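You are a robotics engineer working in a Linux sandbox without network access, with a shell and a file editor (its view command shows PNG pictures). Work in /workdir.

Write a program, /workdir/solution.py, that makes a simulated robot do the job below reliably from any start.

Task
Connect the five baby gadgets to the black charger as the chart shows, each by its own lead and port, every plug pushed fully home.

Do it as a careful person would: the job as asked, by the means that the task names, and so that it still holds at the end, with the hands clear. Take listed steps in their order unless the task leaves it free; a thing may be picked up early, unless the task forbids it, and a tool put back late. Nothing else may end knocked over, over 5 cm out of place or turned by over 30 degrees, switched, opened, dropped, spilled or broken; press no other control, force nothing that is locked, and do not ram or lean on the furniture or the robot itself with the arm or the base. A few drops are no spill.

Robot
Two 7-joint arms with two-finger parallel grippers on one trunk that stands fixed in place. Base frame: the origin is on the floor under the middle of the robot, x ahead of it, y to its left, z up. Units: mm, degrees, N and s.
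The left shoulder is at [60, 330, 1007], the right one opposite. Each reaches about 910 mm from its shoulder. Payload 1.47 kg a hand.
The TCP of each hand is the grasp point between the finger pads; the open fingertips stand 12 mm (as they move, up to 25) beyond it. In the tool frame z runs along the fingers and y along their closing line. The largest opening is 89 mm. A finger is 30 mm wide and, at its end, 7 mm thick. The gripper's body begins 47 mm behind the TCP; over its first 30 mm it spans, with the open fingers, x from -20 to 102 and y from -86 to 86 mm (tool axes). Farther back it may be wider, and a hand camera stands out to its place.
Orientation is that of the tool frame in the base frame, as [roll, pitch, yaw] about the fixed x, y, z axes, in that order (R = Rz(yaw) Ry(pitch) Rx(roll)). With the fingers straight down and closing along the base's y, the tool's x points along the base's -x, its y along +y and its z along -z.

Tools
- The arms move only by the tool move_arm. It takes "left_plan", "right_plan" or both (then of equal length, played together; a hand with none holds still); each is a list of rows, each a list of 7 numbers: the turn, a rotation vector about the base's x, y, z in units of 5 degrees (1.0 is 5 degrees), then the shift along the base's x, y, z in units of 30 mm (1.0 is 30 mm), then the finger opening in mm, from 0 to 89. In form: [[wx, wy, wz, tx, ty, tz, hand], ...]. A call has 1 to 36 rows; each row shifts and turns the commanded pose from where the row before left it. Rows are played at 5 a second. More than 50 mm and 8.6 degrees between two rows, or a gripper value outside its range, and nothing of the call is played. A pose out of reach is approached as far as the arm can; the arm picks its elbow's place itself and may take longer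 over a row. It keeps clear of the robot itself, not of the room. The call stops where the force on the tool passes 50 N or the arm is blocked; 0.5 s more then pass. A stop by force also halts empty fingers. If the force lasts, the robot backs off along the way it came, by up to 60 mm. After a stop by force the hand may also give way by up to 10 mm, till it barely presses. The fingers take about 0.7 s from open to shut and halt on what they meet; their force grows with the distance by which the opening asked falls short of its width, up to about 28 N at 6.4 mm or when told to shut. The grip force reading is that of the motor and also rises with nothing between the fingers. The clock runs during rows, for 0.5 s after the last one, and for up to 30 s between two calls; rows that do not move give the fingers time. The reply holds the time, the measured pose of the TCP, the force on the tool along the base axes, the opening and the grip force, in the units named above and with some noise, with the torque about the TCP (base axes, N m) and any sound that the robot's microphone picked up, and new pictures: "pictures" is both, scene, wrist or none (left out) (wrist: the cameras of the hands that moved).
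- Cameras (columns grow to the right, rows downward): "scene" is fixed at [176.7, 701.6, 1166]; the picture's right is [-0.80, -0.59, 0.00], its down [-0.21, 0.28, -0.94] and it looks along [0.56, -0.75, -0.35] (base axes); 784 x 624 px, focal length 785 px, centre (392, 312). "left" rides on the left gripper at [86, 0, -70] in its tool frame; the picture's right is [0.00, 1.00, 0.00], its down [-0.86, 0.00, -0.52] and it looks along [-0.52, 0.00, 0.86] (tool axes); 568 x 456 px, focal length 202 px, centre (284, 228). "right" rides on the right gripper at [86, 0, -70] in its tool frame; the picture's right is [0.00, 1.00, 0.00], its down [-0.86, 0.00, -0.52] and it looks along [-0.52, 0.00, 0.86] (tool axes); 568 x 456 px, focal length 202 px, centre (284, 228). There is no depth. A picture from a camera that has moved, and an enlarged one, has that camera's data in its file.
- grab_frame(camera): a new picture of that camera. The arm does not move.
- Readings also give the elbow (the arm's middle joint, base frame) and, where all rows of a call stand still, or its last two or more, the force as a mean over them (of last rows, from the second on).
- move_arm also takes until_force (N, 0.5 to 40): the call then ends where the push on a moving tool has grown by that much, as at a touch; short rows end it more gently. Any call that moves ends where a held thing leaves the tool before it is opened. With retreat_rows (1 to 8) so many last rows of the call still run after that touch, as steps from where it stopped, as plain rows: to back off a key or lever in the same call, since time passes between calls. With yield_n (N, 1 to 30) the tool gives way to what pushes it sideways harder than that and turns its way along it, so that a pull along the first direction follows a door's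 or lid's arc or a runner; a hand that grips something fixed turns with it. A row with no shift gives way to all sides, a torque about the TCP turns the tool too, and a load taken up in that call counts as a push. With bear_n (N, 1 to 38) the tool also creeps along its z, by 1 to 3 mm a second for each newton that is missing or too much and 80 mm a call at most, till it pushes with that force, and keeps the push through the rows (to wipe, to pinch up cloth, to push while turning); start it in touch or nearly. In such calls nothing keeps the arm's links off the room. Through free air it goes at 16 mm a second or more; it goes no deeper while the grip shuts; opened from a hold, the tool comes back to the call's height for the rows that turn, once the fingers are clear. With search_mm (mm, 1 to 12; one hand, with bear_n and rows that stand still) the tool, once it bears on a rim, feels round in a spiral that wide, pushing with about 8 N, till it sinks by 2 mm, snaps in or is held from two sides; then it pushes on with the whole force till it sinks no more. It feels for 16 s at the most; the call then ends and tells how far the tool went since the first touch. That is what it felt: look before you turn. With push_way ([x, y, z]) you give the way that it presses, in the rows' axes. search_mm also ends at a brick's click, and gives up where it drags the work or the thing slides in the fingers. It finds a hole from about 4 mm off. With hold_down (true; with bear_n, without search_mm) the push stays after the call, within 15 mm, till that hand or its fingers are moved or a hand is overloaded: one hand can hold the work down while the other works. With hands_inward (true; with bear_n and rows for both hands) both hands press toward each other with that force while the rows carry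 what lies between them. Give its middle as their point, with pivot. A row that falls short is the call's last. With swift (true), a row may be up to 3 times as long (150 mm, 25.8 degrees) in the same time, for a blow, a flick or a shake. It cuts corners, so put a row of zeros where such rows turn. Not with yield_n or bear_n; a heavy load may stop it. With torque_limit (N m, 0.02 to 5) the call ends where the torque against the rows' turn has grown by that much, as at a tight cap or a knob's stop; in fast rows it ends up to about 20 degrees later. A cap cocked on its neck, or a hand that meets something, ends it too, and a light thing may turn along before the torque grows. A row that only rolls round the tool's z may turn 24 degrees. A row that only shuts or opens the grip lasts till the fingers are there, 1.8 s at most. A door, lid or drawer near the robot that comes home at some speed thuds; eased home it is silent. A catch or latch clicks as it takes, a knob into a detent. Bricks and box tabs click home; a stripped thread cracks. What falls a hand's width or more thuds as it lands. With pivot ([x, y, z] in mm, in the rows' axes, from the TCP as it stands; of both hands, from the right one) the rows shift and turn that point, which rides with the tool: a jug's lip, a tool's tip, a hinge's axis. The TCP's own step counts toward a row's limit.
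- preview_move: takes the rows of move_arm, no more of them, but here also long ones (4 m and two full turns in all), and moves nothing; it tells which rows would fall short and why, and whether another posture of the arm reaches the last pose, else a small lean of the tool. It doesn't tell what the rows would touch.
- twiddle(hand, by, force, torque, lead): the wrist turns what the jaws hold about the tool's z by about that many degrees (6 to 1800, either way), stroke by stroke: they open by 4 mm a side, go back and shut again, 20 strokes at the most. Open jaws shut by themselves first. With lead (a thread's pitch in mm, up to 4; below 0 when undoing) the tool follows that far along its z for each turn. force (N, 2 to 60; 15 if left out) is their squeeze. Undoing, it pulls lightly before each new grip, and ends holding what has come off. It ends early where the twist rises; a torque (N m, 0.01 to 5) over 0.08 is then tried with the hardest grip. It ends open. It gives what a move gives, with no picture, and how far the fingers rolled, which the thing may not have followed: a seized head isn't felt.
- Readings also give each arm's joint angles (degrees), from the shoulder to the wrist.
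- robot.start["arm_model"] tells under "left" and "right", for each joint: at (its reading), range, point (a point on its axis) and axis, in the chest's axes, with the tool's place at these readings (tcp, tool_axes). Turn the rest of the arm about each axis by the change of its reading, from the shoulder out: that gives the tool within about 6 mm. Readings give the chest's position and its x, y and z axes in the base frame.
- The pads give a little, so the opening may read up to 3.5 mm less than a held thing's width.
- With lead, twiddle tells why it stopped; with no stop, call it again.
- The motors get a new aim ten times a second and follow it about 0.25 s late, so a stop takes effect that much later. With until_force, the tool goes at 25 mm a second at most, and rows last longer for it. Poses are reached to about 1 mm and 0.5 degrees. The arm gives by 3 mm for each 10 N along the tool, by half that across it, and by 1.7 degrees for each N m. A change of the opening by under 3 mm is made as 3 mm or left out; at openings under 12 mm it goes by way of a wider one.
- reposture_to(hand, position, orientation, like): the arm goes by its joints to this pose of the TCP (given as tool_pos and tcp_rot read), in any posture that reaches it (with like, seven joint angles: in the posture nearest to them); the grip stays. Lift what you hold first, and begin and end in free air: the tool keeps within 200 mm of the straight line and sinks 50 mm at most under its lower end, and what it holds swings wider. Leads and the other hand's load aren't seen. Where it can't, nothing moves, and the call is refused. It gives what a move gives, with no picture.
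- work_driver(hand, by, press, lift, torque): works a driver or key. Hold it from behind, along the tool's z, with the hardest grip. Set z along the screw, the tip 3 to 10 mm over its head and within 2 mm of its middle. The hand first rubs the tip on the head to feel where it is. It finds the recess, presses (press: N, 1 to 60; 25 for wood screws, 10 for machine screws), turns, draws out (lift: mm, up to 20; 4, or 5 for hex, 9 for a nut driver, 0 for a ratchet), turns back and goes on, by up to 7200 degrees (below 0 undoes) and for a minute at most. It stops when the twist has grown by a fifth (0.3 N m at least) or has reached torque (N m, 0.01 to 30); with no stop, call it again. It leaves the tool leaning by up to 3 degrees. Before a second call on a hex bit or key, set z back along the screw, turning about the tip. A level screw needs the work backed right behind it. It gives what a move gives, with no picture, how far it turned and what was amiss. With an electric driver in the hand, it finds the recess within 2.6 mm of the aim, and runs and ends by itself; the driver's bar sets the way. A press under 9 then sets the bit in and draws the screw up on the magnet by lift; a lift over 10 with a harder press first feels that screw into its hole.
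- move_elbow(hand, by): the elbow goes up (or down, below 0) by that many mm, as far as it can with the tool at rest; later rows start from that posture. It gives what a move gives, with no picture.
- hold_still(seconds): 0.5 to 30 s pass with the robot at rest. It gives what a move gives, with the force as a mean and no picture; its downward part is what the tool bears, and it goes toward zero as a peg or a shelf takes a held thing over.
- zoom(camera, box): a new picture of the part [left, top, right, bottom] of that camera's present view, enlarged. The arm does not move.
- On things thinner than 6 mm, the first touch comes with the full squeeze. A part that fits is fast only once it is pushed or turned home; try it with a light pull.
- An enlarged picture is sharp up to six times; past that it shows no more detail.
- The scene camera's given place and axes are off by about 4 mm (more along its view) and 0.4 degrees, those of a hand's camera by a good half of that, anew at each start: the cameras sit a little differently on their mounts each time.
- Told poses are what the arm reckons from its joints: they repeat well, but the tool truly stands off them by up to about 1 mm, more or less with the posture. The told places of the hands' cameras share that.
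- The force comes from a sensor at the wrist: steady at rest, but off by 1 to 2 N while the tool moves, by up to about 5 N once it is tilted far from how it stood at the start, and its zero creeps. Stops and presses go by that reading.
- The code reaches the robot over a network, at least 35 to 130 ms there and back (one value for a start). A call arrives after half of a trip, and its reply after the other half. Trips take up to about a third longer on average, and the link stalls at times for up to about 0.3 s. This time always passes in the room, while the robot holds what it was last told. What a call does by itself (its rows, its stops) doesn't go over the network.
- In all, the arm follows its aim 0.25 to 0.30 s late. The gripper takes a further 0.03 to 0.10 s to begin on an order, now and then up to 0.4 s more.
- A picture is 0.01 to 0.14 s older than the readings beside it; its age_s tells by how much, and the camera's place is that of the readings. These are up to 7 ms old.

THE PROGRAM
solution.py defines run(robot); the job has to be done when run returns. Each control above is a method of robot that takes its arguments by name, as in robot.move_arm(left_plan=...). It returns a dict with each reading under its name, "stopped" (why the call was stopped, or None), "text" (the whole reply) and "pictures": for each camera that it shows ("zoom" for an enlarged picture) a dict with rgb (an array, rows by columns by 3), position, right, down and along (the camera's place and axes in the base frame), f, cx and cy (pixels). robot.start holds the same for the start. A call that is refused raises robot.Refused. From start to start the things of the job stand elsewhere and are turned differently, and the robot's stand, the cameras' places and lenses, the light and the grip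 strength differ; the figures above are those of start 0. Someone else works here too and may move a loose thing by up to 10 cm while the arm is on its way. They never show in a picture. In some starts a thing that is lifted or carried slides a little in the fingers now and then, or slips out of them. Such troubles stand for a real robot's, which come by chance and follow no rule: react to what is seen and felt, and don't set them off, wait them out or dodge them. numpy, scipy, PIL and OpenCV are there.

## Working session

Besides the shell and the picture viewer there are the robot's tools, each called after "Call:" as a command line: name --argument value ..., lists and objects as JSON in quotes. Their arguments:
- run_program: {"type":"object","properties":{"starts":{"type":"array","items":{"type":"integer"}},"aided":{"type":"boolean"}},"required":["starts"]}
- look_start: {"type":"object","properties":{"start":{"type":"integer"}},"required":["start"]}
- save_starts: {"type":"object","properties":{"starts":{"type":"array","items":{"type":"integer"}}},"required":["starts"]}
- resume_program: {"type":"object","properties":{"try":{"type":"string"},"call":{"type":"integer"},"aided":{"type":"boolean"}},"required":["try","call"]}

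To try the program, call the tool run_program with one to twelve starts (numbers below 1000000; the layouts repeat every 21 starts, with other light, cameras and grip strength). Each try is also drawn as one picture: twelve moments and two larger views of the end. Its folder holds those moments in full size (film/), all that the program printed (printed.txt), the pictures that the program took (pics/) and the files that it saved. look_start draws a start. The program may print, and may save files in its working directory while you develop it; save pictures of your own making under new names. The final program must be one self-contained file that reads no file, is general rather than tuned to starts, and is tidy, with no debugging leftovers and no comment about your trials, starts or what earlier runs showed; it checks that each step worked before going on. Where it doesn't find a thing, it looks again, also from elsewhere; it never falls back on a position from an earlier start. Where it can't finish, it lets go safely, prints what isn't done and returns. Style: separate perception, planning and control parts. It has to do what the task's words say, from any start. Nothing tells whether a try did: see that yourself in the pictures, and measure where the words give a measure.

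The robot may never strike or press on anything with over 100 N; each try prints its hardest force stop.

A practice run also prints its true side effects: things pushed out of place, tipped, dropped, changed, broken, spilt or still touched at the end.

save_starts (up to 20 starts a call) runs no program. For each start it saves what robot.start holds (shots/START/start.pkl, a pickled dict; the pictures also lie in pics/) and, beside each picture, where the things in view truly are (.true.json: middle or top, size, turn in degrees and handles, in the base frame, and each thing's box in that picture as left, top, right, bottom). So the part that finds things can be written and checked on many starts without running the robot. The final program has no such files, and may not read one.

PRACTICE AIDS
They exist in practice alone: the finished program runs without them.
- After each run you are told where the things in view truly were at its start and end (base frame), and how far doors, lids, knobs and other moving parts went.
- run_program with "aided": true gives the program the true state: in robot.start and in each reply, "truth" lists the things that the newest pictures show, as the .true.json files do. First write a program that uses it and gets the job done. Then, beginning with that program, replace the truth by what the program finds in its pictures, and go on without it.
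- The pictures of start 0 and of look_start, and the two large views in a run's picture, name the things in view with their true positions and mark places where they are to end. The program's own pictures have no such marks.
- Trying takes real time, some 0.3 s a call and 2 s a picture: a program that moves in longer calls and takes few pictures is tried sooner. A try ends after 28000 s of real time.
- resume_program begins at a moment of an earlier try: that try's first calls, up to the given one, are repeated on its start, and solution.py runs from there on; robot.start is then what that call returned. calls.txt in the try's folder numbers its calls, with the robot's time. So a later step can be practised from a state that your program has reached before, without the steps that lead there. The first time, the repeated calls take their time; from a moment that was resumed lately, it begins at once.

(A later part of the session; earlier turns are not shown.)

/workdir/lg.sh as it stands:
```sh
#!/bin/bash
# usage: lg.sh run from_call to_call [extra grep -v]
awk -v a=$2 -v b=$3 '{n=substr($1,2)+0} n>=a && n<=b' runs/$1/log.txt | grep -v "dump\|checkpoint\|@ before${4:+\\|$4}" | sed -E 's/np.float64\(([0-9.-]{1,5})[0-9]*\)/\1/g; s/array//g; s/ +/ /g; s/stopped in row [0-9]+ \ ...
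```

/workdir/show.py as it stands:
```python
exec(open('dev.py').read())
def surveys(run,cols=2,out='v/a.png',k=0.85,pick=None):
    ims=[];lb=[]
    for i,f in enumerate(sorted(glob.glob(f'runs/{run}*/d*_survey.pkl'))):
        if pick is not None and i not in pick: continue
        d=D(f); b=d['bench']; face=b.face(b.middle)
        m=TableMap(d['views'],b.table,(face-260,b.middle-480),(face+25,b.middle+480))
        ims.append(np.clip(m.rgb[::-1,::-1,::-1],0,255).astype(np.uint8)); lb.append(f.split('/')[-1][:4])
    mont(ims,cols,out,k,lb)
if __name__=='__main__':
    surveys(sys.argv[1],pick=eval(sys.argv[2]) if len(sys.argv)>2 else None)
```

Call:
run_program --starts '[349,350,352,353,356,346,348,354,355,358,364,368]'

```text
start 349: the program ran to its end; ended at 788 s after 566 calls; force stops 0; side effects: none; picture: runs/033_start349/film.png
truly, at the start (base frame, mm): yellow lead middle [578.0, 171.0, 743.0]; large yellow plug middle [605.0, 26.0, 749.0], turned -168.0 degrees; small yellow plug middle [556.0, 315.0, 746.0], turned 5.0 degrees; blue lead middle [605.0, 16.0, 743.0]; large blue plug middle [600.0, -196.0, 746.0], turned 179.0 degrees; small blue plug middle [611.0, 229.0, 746.0], turned -1.0 degrees; green lead middle [576.0, -73.0, 744.0]; large green plug middle [619.0, 134.0, 747.0], turned -19.0 degrees; small green plug middle [557.0, -283.0, 746.0], turned 176.0 degrees; red lead middle [619.0, -225.0, 743.0]; large red plug middle [637.0, -78.0, 746.0], turned -7.0 degrees; small red plug middle [602.0, -372.0, 746.0], turned 173.0 degrees; purple lead middle [515.0, -133.0, 743.0]; large purple plug middle [516.0, 89.0, 746.0], turned 0.0 degrees; small purple plug middle [514.0, -355.0, 746.0], turned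 180.0 degrees; night light middle [711.0, 323.0, 809.0], turned -91.0 degrees
truly, at the end (base frame, mm): yellow lead middle [595.0, 161.0, 768.0]; large yellow plug middle [674.0, 112.0, 777.0], turned -90.0 degrees; small yellow plug middle [673.0, 202.0, 777.0], turned -90.0 degrees; blue lead middle [582.0, 199.0, 758.0]; large blue plug middle [674.0, 74.0, 777.0], turned -90.0 degrees; small blue plug middle [675.0, 323.0, 778.0], turned -90.0 degrees; green lead middle [590.0, -103.0, 757.0]; large green plug middle [674.0, 36.0, 777.0], turned -90.0 degrees; small green plug middle [673.0, -243.0, 777.0], turned -90.0 degrees; red lead middle [601.0, -72.0, 764.0]; large red plug middle [674.0, -2.0, 777.0], turned -90.0 degrees; small red plug middle [675.0, -138.0, 777.0], turned -89.0 degrees; purple lead middle [590.0, -195.0, 762.0]; large purple plug middle [674.0, -40.0, 778.0], turned -90.0 degrees; small purple plug middle [673.0, -351.0, 777.0], turned -90.0 degrees; stroller fan middle [727.0, -243.0, 820.0], turned -90.0 degrees
All ten plugs are home.

start 350: the program ran to its end; ended at 631 s after 508 calls; force stops 0; side effects: none; picture: runs/033_start350/film.png
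truly, at the start (base frame, mm): yellow lead middle [617.0, 323.0, 743.0]; large yellow plug middle [630.0, 176.0, 746.0], turned -175.0 degrees; small yellow plug middle [603.0, 469.0, 746.0], turned 5.0 degrees; blue lead middle [571.0, 141.0, 743.0]; large blue plug middle [589.0, -71.0, 748.0], turned -176.0 degrees; small blue plug middle [556.0, 353.0, 746.0], turned 4.0 degrees; green lead middle [562.0, 55.0, 743.0]; large green plug middle [533.0, 266.0, 746.0], turned 8.0 degrees; small green plug middle [589.0, -154.0, 746.0], turned -172.0 degrees; red lead middle [639.0, -132.0, 743.0]; large red plug middle [625.0, 14.0, 746.0], turned 6.0 degrees; small red plug middle [654.0, -279.0, 746.0], turned -174.0 degrees; purple lead middle [512.0, -49.0, 743.0]; large purple plug middle [517.0, 174.0, 746.0], turned -1.0 degrees; small purple plug middle [508.0, -270.0, 746.0], turned 179.0 degrees; stroller fan middle [688.0, -142.0, 820.0], turned -88.0 degrees
truly, at the end (base frame, mm): yellow lead middle [595.0, 257.0, 768.0]; large yellow plug middle [674.0, 208.0, 777.0], turned -89.0 degrees; small yellow plug middle [673.0, 298.0, 777.0], turned -90.0 degrees; blue lead middle [579.0, 287.0, 757.0]; large blue plug middle [674.0, 170.0, 777.0], turned -90.0 degrees; small blue plug middle [675.0, 405.0, 777.0], turned -90.0 degrees; green lead middle [589.0, -5.0, 757.0]; large green plug middle [674.0, 132.0, 777.0], turned -90.0 degrees; small green plug middle [673.0, -142.0, 778.0], turned -90.0 degrees; red lead middle [599.0, 29.0, 764.0]; large red plug middle [674.0, 94.0, 777.0], turned -90.0 degrees; small red plug middle [675.0, -32.0, 777.0], turned -90.0 degrees; purple lead middle [590.0, -98.0, 762.0]; large purple plug middle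 [674.0, 56.0, 778.0], turned -90.0 degrees; small purple plug middle [673.0, -255.0, 777.0], turned -91.0 degrees; stroller fan middle [727.0, -142.0, 820.0], turned -90.0 degrees
All ten plugs are home.

start 352: the program ran to its end; ended at 637 s after 492 calls; force stops 0; side effects: none; picture: runs/033_start352/film.png
truly, at the start (base frame, mm): yellow lead middle [630.0, 201.0, 743.0]; large yellow plug middle [625.0, 53.0, 746.0], turned 178.0 degrees; small yellow plug middle [635.0, 347.0, 746.0], turned -2.0 degrees; blue lead middle [577.0, 80.0, 743.0]; large blue plug middle [576.0, -132.0, 746.0], turned 176.0 degrees; small blue plug middle [564.0, 292.0, 746.0], turned 3.0 degrees; green lead middle [596.0, 9.0, 744.0]; large green plug middle [539.0, 211.0, 746.0], turned 27.0 degrees; small green plug middle [598.0, -199.0, 746.0], turned 172.0 degrees; red lead middle [633.0, -242.0, 743.0]; large red plug middle [628.0, -95.0, 746.0], turned 2.0 degrees; small red plug middle [637.0, -390.0, 746.0], turned -178.0 degrees; purple lead middle [522.0, -187.0, 743.0]; large purple plug middle [519.0, 36.0, 746.0], turned 1.0 degrees; small purple plug middle [525.0, -408.0, 746.0], turned -179.0 degrees; stroller fan middle [689.0, -234.0, 820.0], turned -89.0 degrees
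truly, at the end (base frame, mm): yellow lead middle [596.0, 158.0, 768.0]; large yellow plug middle [674.0, 104.0, 777.0], turned -89.0 degrees; small yellow plug middle [673.0, 205.0, 778.0], turned -91.0 degrees; blue lead middle [582.0, 190.0, 757.0]; large blue plug middle [674.0, 66.0, 777.0], turned -90.0 degrees; small blue plug middle [675.0, 315.0, 777.0], turned -90.0 degrees; green lead middle [585.0, -103.0, 757.0]; large green plug middle [674.0, 28.0, 776.0], turned -90.0 degrees; small green plug middle [673.0, -234.0, 777.0], turned -90.0 degrees; red lead middle [599.0, -73.0, 763.0]; large red plug middle [674.0, -10.0, 777.0], turned -91.0 degrees; small red plug middle [675.0, -132.0, 777.0], turned -90.0 degrees; purple lead middle [591.0, -203.0, 760.0]; large purple plug middle [674.0, -48.0, 777.0], turned -89.0 degrees; small purple plug middle [673.0, -360.0, 777.0], turned -90.0 degrees; stroller fan middle [727.0, -234.0, 820.0], turned -90.0 degrees
All ten plugs are home.

start 353: the program ran to its end; ended at 698 s after 538 calls; force stops 0; side effects: none; picture: runs/033_start353/film.png
truly, at the start (base frame, mm): yellow lead middle [613.0, 259.0, 743.0]; large yellow plug middle [628.0, 113.0, 746.0], turned -174.0 degrees; small yellow plug middle [599.0, 405.0, 746.0], turned 6.0 degrees; blue lead middle [577.0, 102.0, 743.0]; large blue plug middle [585.0, -110.0, 746.0], turned -178.0 degrees; small blue plug middle [570.0, 315.0, 746.0], turned 2.0 degrees; green lead middle [559.0, 2.0, 743.0]; large green plug middle [546.0, 213.0, 746.0], turned 2.0 degrees; small green plug middle [590.0, -207.0, 746.0], turned -167.0 degrees; red lead middle [622.0, -179.0, 743.0]; large red plug middle [628.0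, -32.0, 746.0], turned -2.0 degrees; small red plug middle [616.0, -327.0, 746.0], turned 178.0 degrees; purple lead middle [551.0, -118.0, 743.0]; large purple plug middle [526.0, 103.0, 746.0], turned 7.0 degrees; small purple plug middle [579.0, -337.0, 746.0], turned -174.0 degrees; stroller fan middle [716.0, -198.0, 820.0], turned -98.0 degrees
truly, at the end (base frame, mm): yellow lead middle [596.0, 216.0, 766.0]; large yellow plug middle [674.0, 163.0, 777.0], turned -89.0 degrees; small yellow plug middle [673.0, 257.0, 777.0], turned -90.0 degrees; blue lead middle [583.0, 249.0, 756.0]; large blue plug middle [674.0, 126.0, 777.0], turned -91.0 degrees; small blue plug middle [675.0, 374.0, 777.0], turned -90.0 degrees; green lead middle [592.0, -55.0, 758.0]; large green plug middle [674.0, 87.0, 777.0], turned -89.0 degrees; small green plug middle [673.0, -197.0, 777.0], turned -90.0 degrees; red lead middle [611.0, -14.0, 768.0]; large red plug middle [674.0, 50.0, 777.0], turned -90.0 degrees; small red plug middle [675.0, -85.0, 777.0], turned -90.0 degrees; purple lead middle [595.0, -148.0, 763.0]; large purple plug middle [674.0, 11.0, 777.0], turned -89.0 degrees; small purple plug middle [673.0, -309.0, 777.0], turned -90.0 degrees; stroller fan middle [727.0, -197.0, 820.0], turned -90.0 degrees
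blue lead: the fingers are not closed on it alone
All ten plugs are home.

start 356: the program ran to its end; ended at 633 s after 504 calls; force stops 0; side effects: none; picture: runs/033_start356/film.png
truly, at the start (base frame, mm): yellow lead middle [627.0, 159.0, 743.0]; large yellow plug middle [622.0, 12.0, 746.0], turned 178.0 degrees; small yellow plug middle [633.0, 305.0, 746.0], turned -2.0 degrees; blue lead middle [604.0, 1.0, 743.0]; large blue plug middle [596.0, -211.0, 746.0], turned 178.0 degrees; small blue plug middle [614.0, 214.0, 746.0], turned -2.0 degrees; green lead middle [564.0, -83.0, 743.0]; large green plug middle [566.0, 129.0, 746.0], turned -1.0 degrees; small green plug middle [562.0, -294.0, 746.0], turned 179.0 degrees; red lead middle [630.0, -224.0, 743.0]; large red plug middle [625.0, -76.0, 746.0], turned 2.0 degrees; small red plug middle [635.0, -372.0, 746.0], turned -178.0 degrees; purple lead middle [528.0, -143.0, 743.0]; large purple plug middle [508.0, 79.0, 746.0], turned 5.0 degrees; small purple plug middle [547.0, -363.0, 746.0], turned -175.0 degrees; milk warmer middle [705.0, -131.0, 806.0], turned -85.0 degrees
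truly, at the end (base frame, mm): yellow lead middle [596.0, 158.0, 767.0]; large yellow plug middle [674.0, 107.0, 777.0], turned -90.0 degrees; small yellow plug middle [673.0, 202.0, 777.0], turned -90.0 degrees; blue lead middle [580.0, 191.0, 758.0]; large blue plug middle [674.0, 70.0, 777.0], turned -90.0 degrees; small blue plug middle [675.0, 312.0, 778.0], turned -90.0 degrees; green lead middle [587.0, -102.0, 757.0]; large green plug middle [674.0, 31.0, 777.0], turned -90.0 degrees; small green plug middle [673.0, -235.0, 777.0], turned -90.0 degrees; red lead middle [599.0, -71.0, 764.0]; large red plug middle [674.0, -6.0, 777.0], turned -90.0 degrees; small red plug middle [675.0, -131.0, 777.0], turned -90.0 degrees; purple lead middle [594.0, -205.0, 764.0]; large purple plug middle [674.0, -45.0, 778.0], turned -90.0 degrees; small purple plug middle [673.0, -366.0, 777.0], turned -90.0 degrees; stroller fan middle [727.0, -235.0, 820.0], turned -90.0 degrees
All ten plugs are home.

start 346: the program ran to its end; ended at 908 s after 691 calls; force stops 0; side effects: none; picture: runs/033_start346/film.png
truly, at the start (base frame, mm): yellow lead middle [619.0, 180.0, 743.0]; large yellow plug middle [638.0, 34.0, 746.0], turned -173.0 degrees; small yellow plug middle [600.0, 325.0, 746.0], turned 8.0 degrees; blue lead middle [604.0, 35.0, 743.0]; large blue plug middle [594.0, -177.0, 746.0], turned 176.0 degrees; small blue plug middle [620.0, 247.0, 746.0], turned -6.0 degrees; green lead middle [559.0, -25.0, 743.0]; large green plug middle [571.0, 187.0, 746.0], turned -3.0 degrees; small green plug middle [546.0, -236.0, 746.0], turned 178.0 degrees; red lead middle [629.0, -212.0, 743.0]; large red plug middle [640.0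, -65.0, 746.0], turned -4.0 degrees; small red plug middle [618.0, -360.0, 746.0], turned 176.0 degrees; purple lead middle [564.0, -193.0, 743.0]; large purple plug middle [583.0, 29.0, 746.0], turned -6.0 degrees; small purple plug middle [539.0, -413.0, 746.0], turned 174.0 degrees; sound machine middle [702.0, 205.0, 781.0], turned -100.0 degrees
truly, at the end (base frame, mm): yellow lead middle [596.0, 159.0, 768.0]; large yellow plug middle [674.0, 106.0, 777.0], turned -90.0 degrees; small yellow plug middle [673.0, 205.0, 778.0], turned -90.0 degrees; blue lead middle [583.0, 195.0, 757.0]; large blue plug middle [674.0, 68.0, 777.0], turned -90.0 degrees; small blue plug middle [675.0, 321.0, 777.0], turned -90.0 degrees; green lead middle [589.0, -106.0, 755.0]; large green plug middle [674.0, 30.0, 777.0], turned -90.0 degrees; small green plug middle [673.0, -242.0, 777.0], turned -90.0 degrees; red lead middle [613.0, -94.0, 767.0]; large red plug middle [674.0, -9.0, 777.0], turned -87.0 degrees; small red plug middle [673.0, -136.0, 777.0], turned -88.0 degrees; purple lead middle [587.0, -203.0, 759.0]; large purple plug middle [674.0, -46.0, 777.0], turned -90.0 degrees; small purple plug middle [673.0, -350.0, 777.0], turned -90.0 degrees; sound machine middle [727.0, 205.0, 781.0], turned -90.0 degrees
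purple lead: another lead lies on it
purple lead: another lead lies on it
All ten plugs are home.

start 348: the program ran to its end; ended at 832 s after 615 calls; force stops 0; side effects: none; picture: runs/033_start348/film.png
truly, at the start (base frame, mm): yellow lead middle [640.0, 154.0, 743.0]; large yellow plug middle [625.0, 7.0, 746.0], turned 174.0 degrees; small yellow plug middle [655.0, 299.0, 746.0], turned -6.0 degrees; blue lead middle [591.0, 57.0, 743.0]; large blue plug middle [607.0, -155.0, 746.0], turned -176.0 degrees; small blue plug middle [575.0, 269.0, 746.0], turned 4.0 degrees; green lead middle [581.0, -57.0, 743.0]; large green plug middle [564.0, 154.0, 746.0], turned 5.0 degrees; small green plug middle [596.0, -268.0, 746.0], turned -177.0 degrees; red lead middle [622.0, -230.0, 743.0]; large red plug middle [641.0, -83.0, 746.0], turned -9.0 degrees; small red plug middle [596.0, -375.0, 746.0], turned 167.0 degrees; purple lead middle [541.0, -131.0, 743.0]; large purple plug middle [525.0, 91.0, 746.0], turned 4.0 degrees; small purple plug middle [556.0, -352.0, 746.0], turned -176.0 degrees; stroller fan middle [709.0, -244.0, 820.0], turned -90.0 degrees
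truly, at the end (base frame, mm): yellow lead middle [596.0, 157.0, 767.0]; large yellow plug middle [674.0, 107.0, 777.0], turned -90.0 degrees; small yellow plug middle [673.0, 202.0, 777.0], turned -91.0 degrees; blue lead middle [581.0, 192.0, 757.0]; large blue plug middle [674.0, 70.0, 777.0], turned -90.0 degrees; small blue plug middle [675.0, 315.0, 777.0], turned -90.0 degrees; green lead middle [588.0, -106.0, 760.0]; large green plug middle [674.0, 31.0, 777.0], turned -90.0 degrees; small green plug middle [673.0, -244.0, 777.0], turned -90.0 degrees; red lead middle [600.0, -71.0, 763.0]; large red plug middle [674.0, -6.0, 777.0], turned -91.0 degrees; small red plug middle [674.0, -134.0, 777.0], turned -90.0 degrees; purple lead middle [590.0, -198.0, 760.0]; large purple plug middle [674.0, -45.0, 777.0], turned -89.0 degrees; small purple plug middle [673.0, -352.0, 777.0], turned -90.0 degrees; stroller fan middle [727.0, -244.0, 820.0], turned -90.0 degrees
yellow lead: there is no place to take hold
yellow lead: there is no place to take hold
yellow lead: there is no room for the fingers
yellow lead: there is no room for the fingers
All ten plugs are home.

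start 354: the program ran to its end; ended at 777 s after 602 calls; force stops 0; side effects: none; picture: runs/033_start354/film.png
truly, at the start (base frame, mm): yellow lead middle [648.0, 229.0, 743.0]; large yellow plug middle [646.0, 81.0, 746.0], turned 179.0 degrees; small yellow plug middle [650.0, 375.0, 746.0], turned -1.0 degrees; blue lead middle [607.0, 45.0, 744.0]; large blue plug middle [574.0, -164.0, 746.0], turned 171.0 degrees; small blue plug middle [606.0, 255.0, 746.0], turned 11.0 degrees; green lead middle [596.0, -48.0, 743.0]; large green plug middle [576.0, 162.0, 746.0], turned -2.0 degrees; small green plug middle [598.0, -257.0, 746.0], turned 172.0 degrees; red lead middle [601.0, -213.0, 743.0]; large red plug middle [636.0, -70.0, 746.0], turned -13.0 degrees; small red plug middle [566.0, -357.0, 746.0], turned 166.0 degrees; purple lead middle [515.0, -133.0, 743.0]; large purple plug middle [512.0, 89.0, 746.0], turned 1.0 degrees; small purple plug middle [518.0, -355.0, 746.0], turned -179.0 degrees; milk warmer middle [713.0, -128.0, 806.0], turned -93.0 degrees
truly, at the end (base frame, mm): yellow lead middle [596.0, 159.0, 768.0]; large yellow plug middle [674.0, 108.0, 777.0], turned -89.0 degrees; small yellow plug middle [673.0, 202.0, 778.0], turned -90.0 degrees; blue lead middle [581.0, 193.0, 758.0]; large blue plug middle [674.0, 70.0, 777.0], turned -90.0 degrees; small blue plug middle [675.0, 315.0, 778.0], turned -90.0 degrees; green lead middle [587.0, -102.0, 757.0]; large green plug middle [674.0, 31.0, 777.0], turned -90.0 degrees; small green plug middle [673.0, -238.0, 777.0], turned -90.0 degrees; red lead middle [599.0, -69.0, 764.0]; large red plug middle [674.0, -7.0, 777.0], turned -90.0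 degrees; small red plug middle [675.0, -127.0, 777.0], turned -90.0 degrees; purple lead middle [595.0, -205.0, 763.0]; large purple plug middle [674.0, -45.0, 777.0], turned -90.0 degrees; small purple plug middle [673.0, -367.0, 777.0], turned -91.0 degrees; sound machine middle [727.0, 202.0, 781.0], turned -90.0 degrees
yellow lead: it slipped out of the fingers
yellow lead: the fingers are not closed on it alone
All ten plugs are home.

start 355: the program ran to its end; ended at 687 s after 517 calls; force stops 0; side effects: none; picture: runs/033_start355/film.png
truly, at the start (base frame, mm): yellow lead middle [594.0, 155.0, 743.0]; large yellow plug middle [641.0, 15.0, 746.0], turned -162.0 degrees; small yellow plug middle [548.0, 294.0, 746.0], turned 18.0 degrees; blue lead middle [603.0, -10.0, 743.0]; large blue plug middle [601.0, -222.0, 746.0], turned 179.0 degrees; small blue plug middle [606.0, 202.0, 746.0], turned -3.0 degrees; green lead middle [562.0, -3.0, 743.0]; large green plug middle [560.0, 209.0, 746.0], turned 1.0 degrees; small green plug middle [565.0, -215.0, 746.0], turned -179.0 degrees; red lead middle [623.0, -217.0, 743.0]; large red plug middle [649.0, -72.0, 746.0], turned -10.0 degrees; small red plug middle [591.0, -362.0, 746.0], turned 166.0 degrees; purple lead middle [518.0, -137.0, 743.0]; large purple plug middle [528.0, 85.0, 746.0], turned -3.0 degrees; small purple plug middle [507.0, -358.0, 746.0], turned 177.0 degrees; stroller fan middle [726.0, -243.0, 820.0], turned -90.0 degrees
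truly, at the end (base frame, mm): yellow lead middle [596.0, 157.0, 768.0]; large yellow plug middle [674.0, 107.0, 777.0], turned -88.0 degrees; small yellow plug middle [673.0, 202.0, 777.0], turned -90.0 degrees; blue lead middle [581.0, 193.0, 757.0]; large blue plug middle [674.0, 70.0, 777.0], turned -90.0 degrees; small blue plug middle [675.0, 317.0, 777.0], turned -90.0 degrees; green lead middle [589.0, -106.0, 757.0]; large green plug middle [674.0, 31.0, 777.0], turned -90.0 degrees; small green plug middle [673.0, -243.0, 777.0], turned -90.0 degrees; red lead middle [600.0, -72.0, 764.0]; large red plug middle [674.0, -6.0, 777.0], turned -90.0 degrees; small red plug middle [675.0, -135.0, 777.0], turned -90.0 degrees; purple lead middle [590.0, -198.0, 762.0]; large purple plug middle [674.0, -44.0, 777.0], turned -90.0 degrees; small purple plug middle [673.0, -353.0, 777.0], turned -90.0 degrees; stroller fan middle [727.0, -243.0, 820.0], turned -90.0 degrees
red lead: there is no room for the fingers
All ten plugs are home.

start 358: the program ran to its end; ended at 707 s after 531 calls; force stops 1, the hardest at 50 N; side effects: none; picture: runs/033_start358/film.png
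truly, at the start (base frame, mm): yellow lead middle [666.0, 238.0, 743.0]; large yellow plug middle [684.0, 91.0, 746.0], turned -173.0 degrees; small yellow plug middle [648.0, 383.0, 746.0], turned 7.0 degrees; blue lead middle [618.0, 68.0, 743.0]; large blue plug middle [646.0, -142.0, 746.0], turned -174.0 degrees; small blue plug middle [595.0, 278.0, 746.0], turned 0.0 degrees; green lead middle [613.0, 46.0, 744.0]; large green plug middle [632.0, 257.0, 746.0], turned -1.0 degrees; small green plug middle [592.0, -165.0, 746.0], turned 175.0 degrees; red lead middle [629.0, -106.0, 744.0]; large red plug middle [684.0, 28.0, 746.0], turned -33.0 degrees; small red plug middle [612.0, -251.0, 746.0], turned 179.0 degrees; purple lead middle [577.0, -116.0, 743.0]; large purple plug middle [577.0, 106.0, 746.0], turned 0.0 degrees; small purple plug middle [575.0, -337.0, 746.0], turned 180.0 degrees
truly, at the end (base frame, mm): yellow lead middle [646.0, 201.0, 767.0]; large yellow plug middle [724.0, 151.0, 777.0], turned -90.0 degrees; small yellow plug middle [723.0, 244.0, 777.0], turned -90.0 degrees; blue lead middle [631.0, 234.0, 757.0]; large blue plug middle [724.0, 113.0, 777.0], turned -90.0 degrees; small blue plug middle [725.0, 359.0, 777.0], turned -90.0 degrees; green lead middle [637.0, -60.0, 757.0]; large green plug middle [724.0, 75.0, 777.0], turned -90.0 degrees; small green plug middle [723.0, -195.0, 777.0], turned -90.0 degrees; red lead middle [649.0, -25.0, 764.0]; large red plug middle [724.0, 37.0, 777.0], turned -90.0 degrees; small red plug middle [725.0, -84.0, 778.0], turned -90.0 degrees; purple lead middle [642.0, -158.0, 763.0]; large purple plug middle [724.0, -1.0, 777.0], turned -90.0 degrees; small purple plug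 middle [723.0, -317.0, 777.0], turned -91.0 degrees; stroller fan middle [777.0, -195.0, 820.0], turned -90.0 degrees
All ten plugs are home.

start 364: the program ran to its end; ended at 623 s after 533 calls; force stops 0; side effects: none; picture: runs/033_start364/film.png
truly, at the start (base frame, mm): yellow lead middle [665.0, 198.0, 743.0]; large yellow plug middle [679.0, 51.0, 746.0], turned -175.0 degrees; small yellow plug middle [652.0, 343.0, 746.0], turned 5.0 degrees; blue lead middle [643.0, 63.0, 743.0]; large blue plug middle [660.0, -149.0, 746.0], turned -175.0 degrees; small blue plug middle [627.0, 275.0, 746.0], turned 5.0 degrees; green lead middle [589.0, -50.0, 743.0]; large green plug middle [564.0, 161.0, 746.0], turned 7.0 degrees; small green plug middle [613.0, -260.0, 746.0], turned -173.0 degrees; red lead middle [684.0, -192.0, 743.0]; large red plug middle [687.0, -44.0, 746.0], turned -1.0 degrees; small red plug middle [681.0, -340.0, 746.0], turned 179.0 degrees; purple lead middle [593.0, -193.0, 743.0]; large purple plug middle [560.0, 27.0, 746.0], turned 9.0 degrees; small purple plug middle [626.0, -412.0, 746.0], turned -171.0 degrees
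truly, at the end (base frame, mm): yellow lead middle [645.0, 150.0, 768.0]; large yellow plug middle [724.0, 102.0, 777.0], turned -90.0 degrees; small yellow plug middle [723.0, 193.0, 777.0], turned -90.0 degrees; blue lead middle [634.0, 194.0, 757.0]; large blue plug middle [724.0, 64.0, 777.0], turned -92.0 degrees; small blue plug middle [725.0, 324.0, 777.0], turned -90.0 degrees; green lead middle [637.0, -108.0, 757.0]; large green plug middle [724.0, 26.0, 777.0], turned -90.0 degrees; small green plug middle [723.0, -242.0, 777.0], turned -90.0 degrees; red lead middle [650.0, -79.0, 764.0]; large red plug middle [724.0, -12.0, 777.0], turned -90.0 degrees; small red plug middle [725.0, -141.0, 777.0], turned -90.0 degrees; purple lead middle [638.0, -202.0, 762.0]; large purple plug middle [724.0, -50.0, 778.0], turned -90.0 degrees; small purple plug middle [723.0, -356.0, 777.0], turned -91.0 degrees; stroller fan middle [777.0, -243.0, 820.0], turned -90.0 degrees
All ten plugs are home.

start 368: the program ran to its end; ended at 762 s after 555 calls; force stops 0; side effects: none; picture: runs/033_start368/film.png
truly, at the start (base frame, mm): yellow lead middle [626.0, 268.0, 743.0]; large yellow plug middle [637.0, 120.0, 746.0], turned -176.0 degrees; small yellow plug middle [615.0, 413.0, 746.0], turned 4.0 degrees; blue lead middle [606.0, -17.0, 743.0]; large blue plug middle [608.0, -229.0, 746.0], turned -180.0 degrees; small blue plug middle [605.0, 196.0, 746.0], turned 0.0 degrees; green lead middle [545.0, 63.0, 743.0]; large green plug middle [531.0, 275.0, 746.0], turned 3.0 degrees; small green plug middle [579.0, -145.0, 746.0], turned -166.0 degrees; red lead middle [626.0, -211.0, 743.0]; large red plug middle [626.0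, -63.0, 746.0], turned 0.0 degrees; small red plug middle [626.0, -359.0, 746.0], turned 180.0 degrees; purple lead middle [547.0, -151.0, 743.0]; large purple plug middle [513.0, 69.0, 746.0], turned 9.0 degrees; small purple plug middle [583.0, -369.0, 746.0], turned -171.0 degrees; sound machine middle [696.0, 251.0, 781.0], turned -93.0 degrees
truly, at the end (base frame, mm): yellow lead middle [596.0, 208.0, 767.0]; large yellow plug middle [674.0, 157.0, 777.0], turned -89.0 degrees; small yellow plug middle [673.0, 251.0, 777.0], turned -90.0 degrees; blue lead middle [581.0, 242.0, 757.0]; large blue plug middle [674.0, 120.0, 777.0], turned -91.0 degrees; small blue plug middle [675.0, 365.0, 777.0], turned -90.0 degrees; green lead middle [589.0, -55.0, 757.0]; large green plug middle [674.0, 81.0, 777.0], turned -90.0 degrees; small green plug middle [673.0, -193.0, 777.0], turned -90.0 degrees; red lead middle [600.0, -22.0, 764.0]; large red plug middle [674.0, 43.0, 777.0], turned -90.0 degrees; small red plug middle [675.0, -84.0, 777.0], turned -90.0 degrees; purple lead middle [590.0, -148.0, 762.0]; large purple plug middle [674.0, 5.0, 777.0], turned -90.0 degrees; small purple plug middle [673.0, -304.0, 777.0], turned -90.0 degrees; stroller fan middle [727.0, -193.0, 820.0], turned -90.0 degrees
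blue lead: the fingers came down on something
All ten plugs are home.
```

```bash
cd /workdir; python ev.py 033 | cut -c1-330; grep -n "stopped\|short" runs/033_start358/log.txt | grep -v preview | cut -c1-300
```

```text
033_start346 908s | 58:Hb | 97:Dy | 119:Lr ok | 158:Sr ok | 199:Sg ok | 236:Lg ok | 277:Lp LAY | 307:Ly ok | 346:Dp | 367:Dp | 388:Sy ok | 428:Lb ok | 468:Sb ok | 507:Lp LAY | 538:Lp COVERED | 550:Lp COVERED | 562:Dp c! | 585:Dp | 606:Sp ok | 646:Lp f ok PRINT All ten plugs are home.
033_start348 832s | 58:Hg | 98:Dy | 118:Hy there is no place to take hold | 123:Hy there is no place to take hold | 129:Dy | 150:Sy there is no room for the finge | 163:Sy there is no room for the finge | 175:Dy | 196:Sy ok | 237:Ly ok | 276:Sb ok | 318:Lb ok | 359:Lr ok | 399:Sr LAY | 424:Sr ok | 461:Sp ok | 500:Lp ok | 540:Lg 
033_start349 788s | 58:Hg | 96:Hy | 134:Hb | 173:Ly ok | 211:Sy ok | 251:Lb ok | 291:Sb ok | 333:Lr ok | 372:Sr ok | 412:Lg ok | 451:Sg ok | 488:Sp ok | 527:Lp ok PRINT All ten plugs are home.
033_start350 631s | 70:Hg | 109:Ly f ok | 155:Sy ok | 193:Sb ok | 232:Lb ok | 272:Lr ok | 312:Sr ok | 353:Lg ok | 392:Sg ok | 430:Sp ok | 469:Lp ok PRINT All ten plugs are home.
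033_start352 636s | 58:Hg | 98:Ly ok | 136:Sy ok | 176:Sb ok | 216:Lb ok | 257:Lr ok | 297:Sr ok | 337:Lp ok | 377:Sp ok | 416:Sg ok | 454:Lg ok PRINT All ten plugs are home.
033_start353 698s | 59:Db the fingers are not closed on  | 77:Ly ok | 115:Sy ok | 152:Sb ok | 191:Lb LAY | 217:Lb ok | 257:Lr ok | 297:Dr | 320:Dr | 342:Sr ok | 382:Sg ok | 421:Lg ok | 463:Lp ok | 502:Sp ok PRINT All ten plugs are home.
033_start354 777s | 58:Hb | 96:Hg | 136:Lr ok | 175:Sr ok | 214:Sg LAY | 239:Sg ok | 275:Lg ok | 315:Ly c! SLIP | 338:Dy the fingers are not closed on  | 356:Ly ok | 395:Sy ok | 434:Lb f f ok | 487:Sb ok | 527:Sp ok | 564:Lp ok PRINT All ten plugs are home.
033_start355 686s | 58:Hg | 97:Sb ok | 140:Lb ok | 180:Ly ok | 221:Sy ok there is no room for the finge | 263:Dr | 286:Lr ok | 326:Sr ok | 367:Lg ok | 405:Sg ok | 442:Sp ok | 479:Lp ok PRINT All ten plugs are home.
033_start356 633s | 58:Hb | 97:Dg | 118:Ly ok | 156:Sy ok | 195:Lr ok | 234:Sr ok | 274:Sg ok | 311:Lg ok | 350:Lb ok | 389:Sb ok | 428:Sp ok | 466:Lp ok PRINT All ten plugs are home.
033_start358 707s | 70:Hg | 109:Ly ok | 148:Sy ok | 185:Sb ok | 222:Hr | 262:Lb ok | 300:Lr ok | 338:Sr ok | 378:Sp ok | 414:Lg ok | 452:Sg ok | 494:Lp ok PRINT All ten plugs are home.
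033_start364 623s | 87:Sy ok | 126:Ly ok | 165:Sb ok | 210:Lb ok | 250:Lr ok | 292:Sr ok | 331:Sg ok | 367:Lg ok | 415:Lpm | 421:Sp ok | 468:Lpm LAY | 494:Lp ok PRINT All ten plugs are home.
033_start368 762s | 58:Hb ONTOP | 89:Db | 110:Hg | 149:Ly ok | 185:Sy ok | 222:Sb ok | 261:Lb ok | 300:Lr ok | 338:Sr ok | 376:Sg LAY | 401:Sg ok | 440:Lg ok | 479:Sp ok | 518:Lp ok PRINT All ten plugs are home.
13:[20 22s]   short left [659.1  78.6 832.9   0.   25.    0. ] [ 0.4  2.9  0.3 -0.1  0.1  0.2] None [-0.5  0.2 -0.2] [  -7.2   37.5   35.9  102.2  -58.4   34.2 -115.3]
24:[63 92s]   short right [691.3 -96.4 968.9   0.   -5.    0. ] [-3.3  1.6 -1.9  0.1  0.6 -0.1] None [-0.1 -0.1 -0.2] [  11.2   61.8   39.6   25.7  -32.5  101.5 -152.4]
176:[373 528s]   short left [690.1 270.1 968.9   0.   -5.    0. ] [-0.4  2.5  0.6 -0.1  0.1  0.2] None [ 0.1 -0.3  0.2] [   7.5   39.7   -4.2   59.4    2.8   86.  -176.2]
```

```bash
cd /workdir && grep -n -i "stop\|force" runs/033_start358/calls.txt | grep -v "until_force\|changed by" | head -5 | cut -c1-300; head -3 runs/033_start358/calls.txt | cut -c1-200; grep -n "seat\|reposture" runs/033_start358/log.txt | head -20| cut -c1-200; ./lg.sh 033_start354 315 340 "fits\|order\|options" | cut -c1-200;  ./lg.sh 033_start346 275 308 "fits\|order\|options" | cut -c1-200; ./lg.sh 033_start346 505 540 "fits\|order\|options" | cut -c1-200; python show.py 033_start346 "[7,8,9,10,11,12,14,15,17,18,19,20,21]"
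```

```text
1 2.4 s reposture_to
2 4.7 s reposture_to
3 5.8 s move_arm
1:[1 2s]   reposture left [ -18.2   30.1   44.8   69.2  -12.6  106.9 -155.9] 2.4
2:[2 5s]   reposture right [ -18.4   30.1   45.    69.4  -12.8  106.8 -155.8] 4.7
12:[19 21s]   seat [726.1  78.6 774.5] [715.5  76.2 787.5  -0.1  25.    0.2] [-3.  -0.6  0.9]
14:[22 28s]   seat [709.8 247.5 776.7] [708.9 247.3 789.    0.3  25.1  -0.2] [-0.3  0.2  0. ]
15:[25 36s]   seat [724.6 359.3 776.7] [715.6 359.7 788.6  -0.   24.7   0.2] [-2.4 -0.2  1.1]
16:[30 46s]   seat [740.5 -86.  775.1] [715.5 -83.6 787.7   0.1  24.6  -0.2] [-2.   0.5 -0.6]
17:[33 54s]   seat [ 706.1 -199.8  776.8] [ 715.  -200.8  788.8   -0.    25.2   -0. ] [-2.  -1.3  0. ]
18:[36 61s]   seat [ 716.1 -314.1  777.8] [ 715.3 -313.3  788.     0.1   24.5    0. ] [-3.8 -0.5  0.9]
21:[50 79s]   seat [733.  243.9 777.1] [715.1 242.6 788.3   0.1  24.8   0. ] [-4.1  1.4  1.6]
[315 430s] pick large yellow plug right 0.0 tilt 7.0
[322 441s] touch True -0.84 -0.05 [0.2 0.1 1.2] ([641.6, 89.6, 770.5, -91. , 7. , 12. ]), opening=31.24, cost=6.0, over_cord=np.False_)
[325 443s] held 18.8 was [6.4 -0. -26.1 0. -7.6 -13.1] is [6.5 -0. -26.1 -0. -8.1 -12.6] 0.97
[327 446s] carry stopped [636.3 100. 791.6 -91. 7. 12.1] [0.5 0. 0.9] 0.0 the held thing left the tool; the commanded pose is now the measured one
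[327 446s] PRINT yellow lead: it slipped out of the fingers
[332 452s] short right [604.5 103.2 910.1 -91. 5. 0. ] [-0. -0. -5. -0.1 0.1 0.8] None [0.2 -0.1 0.7] [36.9 67.7 16.5 21.8 -19.5 94.4 -46. ]
[337 457s] survey ly[652, 89, -87]21 sy[652, 385, 90]17 lb[551, 24, -92]17 sb[528, 445, 94]13 lp[514, 87, 92]17 sp[519, -355, -91]14
[338 457s] pick Drag yellow left [641.4 259.8] [-75 60] [636.6 265.2 768.2 274.1 0. 16. ]
[275 370s] survey ly[620, 78, -69]18 sy[557, 365, 96]14 lb[523, -25, -85]17 sb[525, 397, 91]13 lp[584, 25, 85]18 sp[541, -415, -96]14
[277 374s] pick large purple plug left 0.0 tilt 7.0
[284 384s] touch True 3.75 0.27 [0.5 0.2 2.1] ([582.2, 19.9, 766.5, 84.7, 7. , 0. ]), opening=30.0, cost=6.0, over_cord=np.True_)
[287 387s] held 18.0 was [5.7 0. -26.3 -0. -8.9 0. ] is [5.5 -0. -26.4 0. -8.4 -0.1] 1.0
[293 397s] held 18.0 was [5.5 -0. -26.4 0. -8.4 -0. ] is [3.8 0. -27.8 -0. -0.3 0.3] 0.62
[293 397s] lay down [620.7 -65.9 746.1 0. 0. 0. ]
[306 410s] survey ly[620, 78, -70]18 sy[556, 366, 96]14 lb[523, -25, -87]17 sb[525, 397, 90]14 lp[620, -46, 26]22 sp[542, -427, -86]14
[307 410s] pick large yellow plug left 360.0 tilt 7.0
[505 673s] survey lp[589, -49, 79]18 sp[605, -485, -103]16
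[507 677s] pick large purple plug left 0.0 tilt 7.0
[514 688s] touch True 3.65 0.25 [-0.5 0.6 1. ] ([585.6, -58. , 766.5, 79.4, 7. , 0. ]), opening=30.0, cost=7.745, over_cord=np.True_)
[517 690s] held 18.8 was [6.4 0. -25.2 0. -16.7 -0.1] is [6.8 0. -24.8 0. -8.9 -7.4] 0.73
[523 700s] held 18.4 was [6.8 0. -24.8 0. -8.9 -7.4] is [5.8 -0. -25.7 0. -13.9 -16.8] 0.74
[523 700s] lay down [620.7 -67.4 746.1 0. 0. 0. ]
[536 716s] survey lp[629, -49, 16]23 sp[608, -464, -77]14
[538 720s] pick large purple plug right 0.0 tilt 7.0
```

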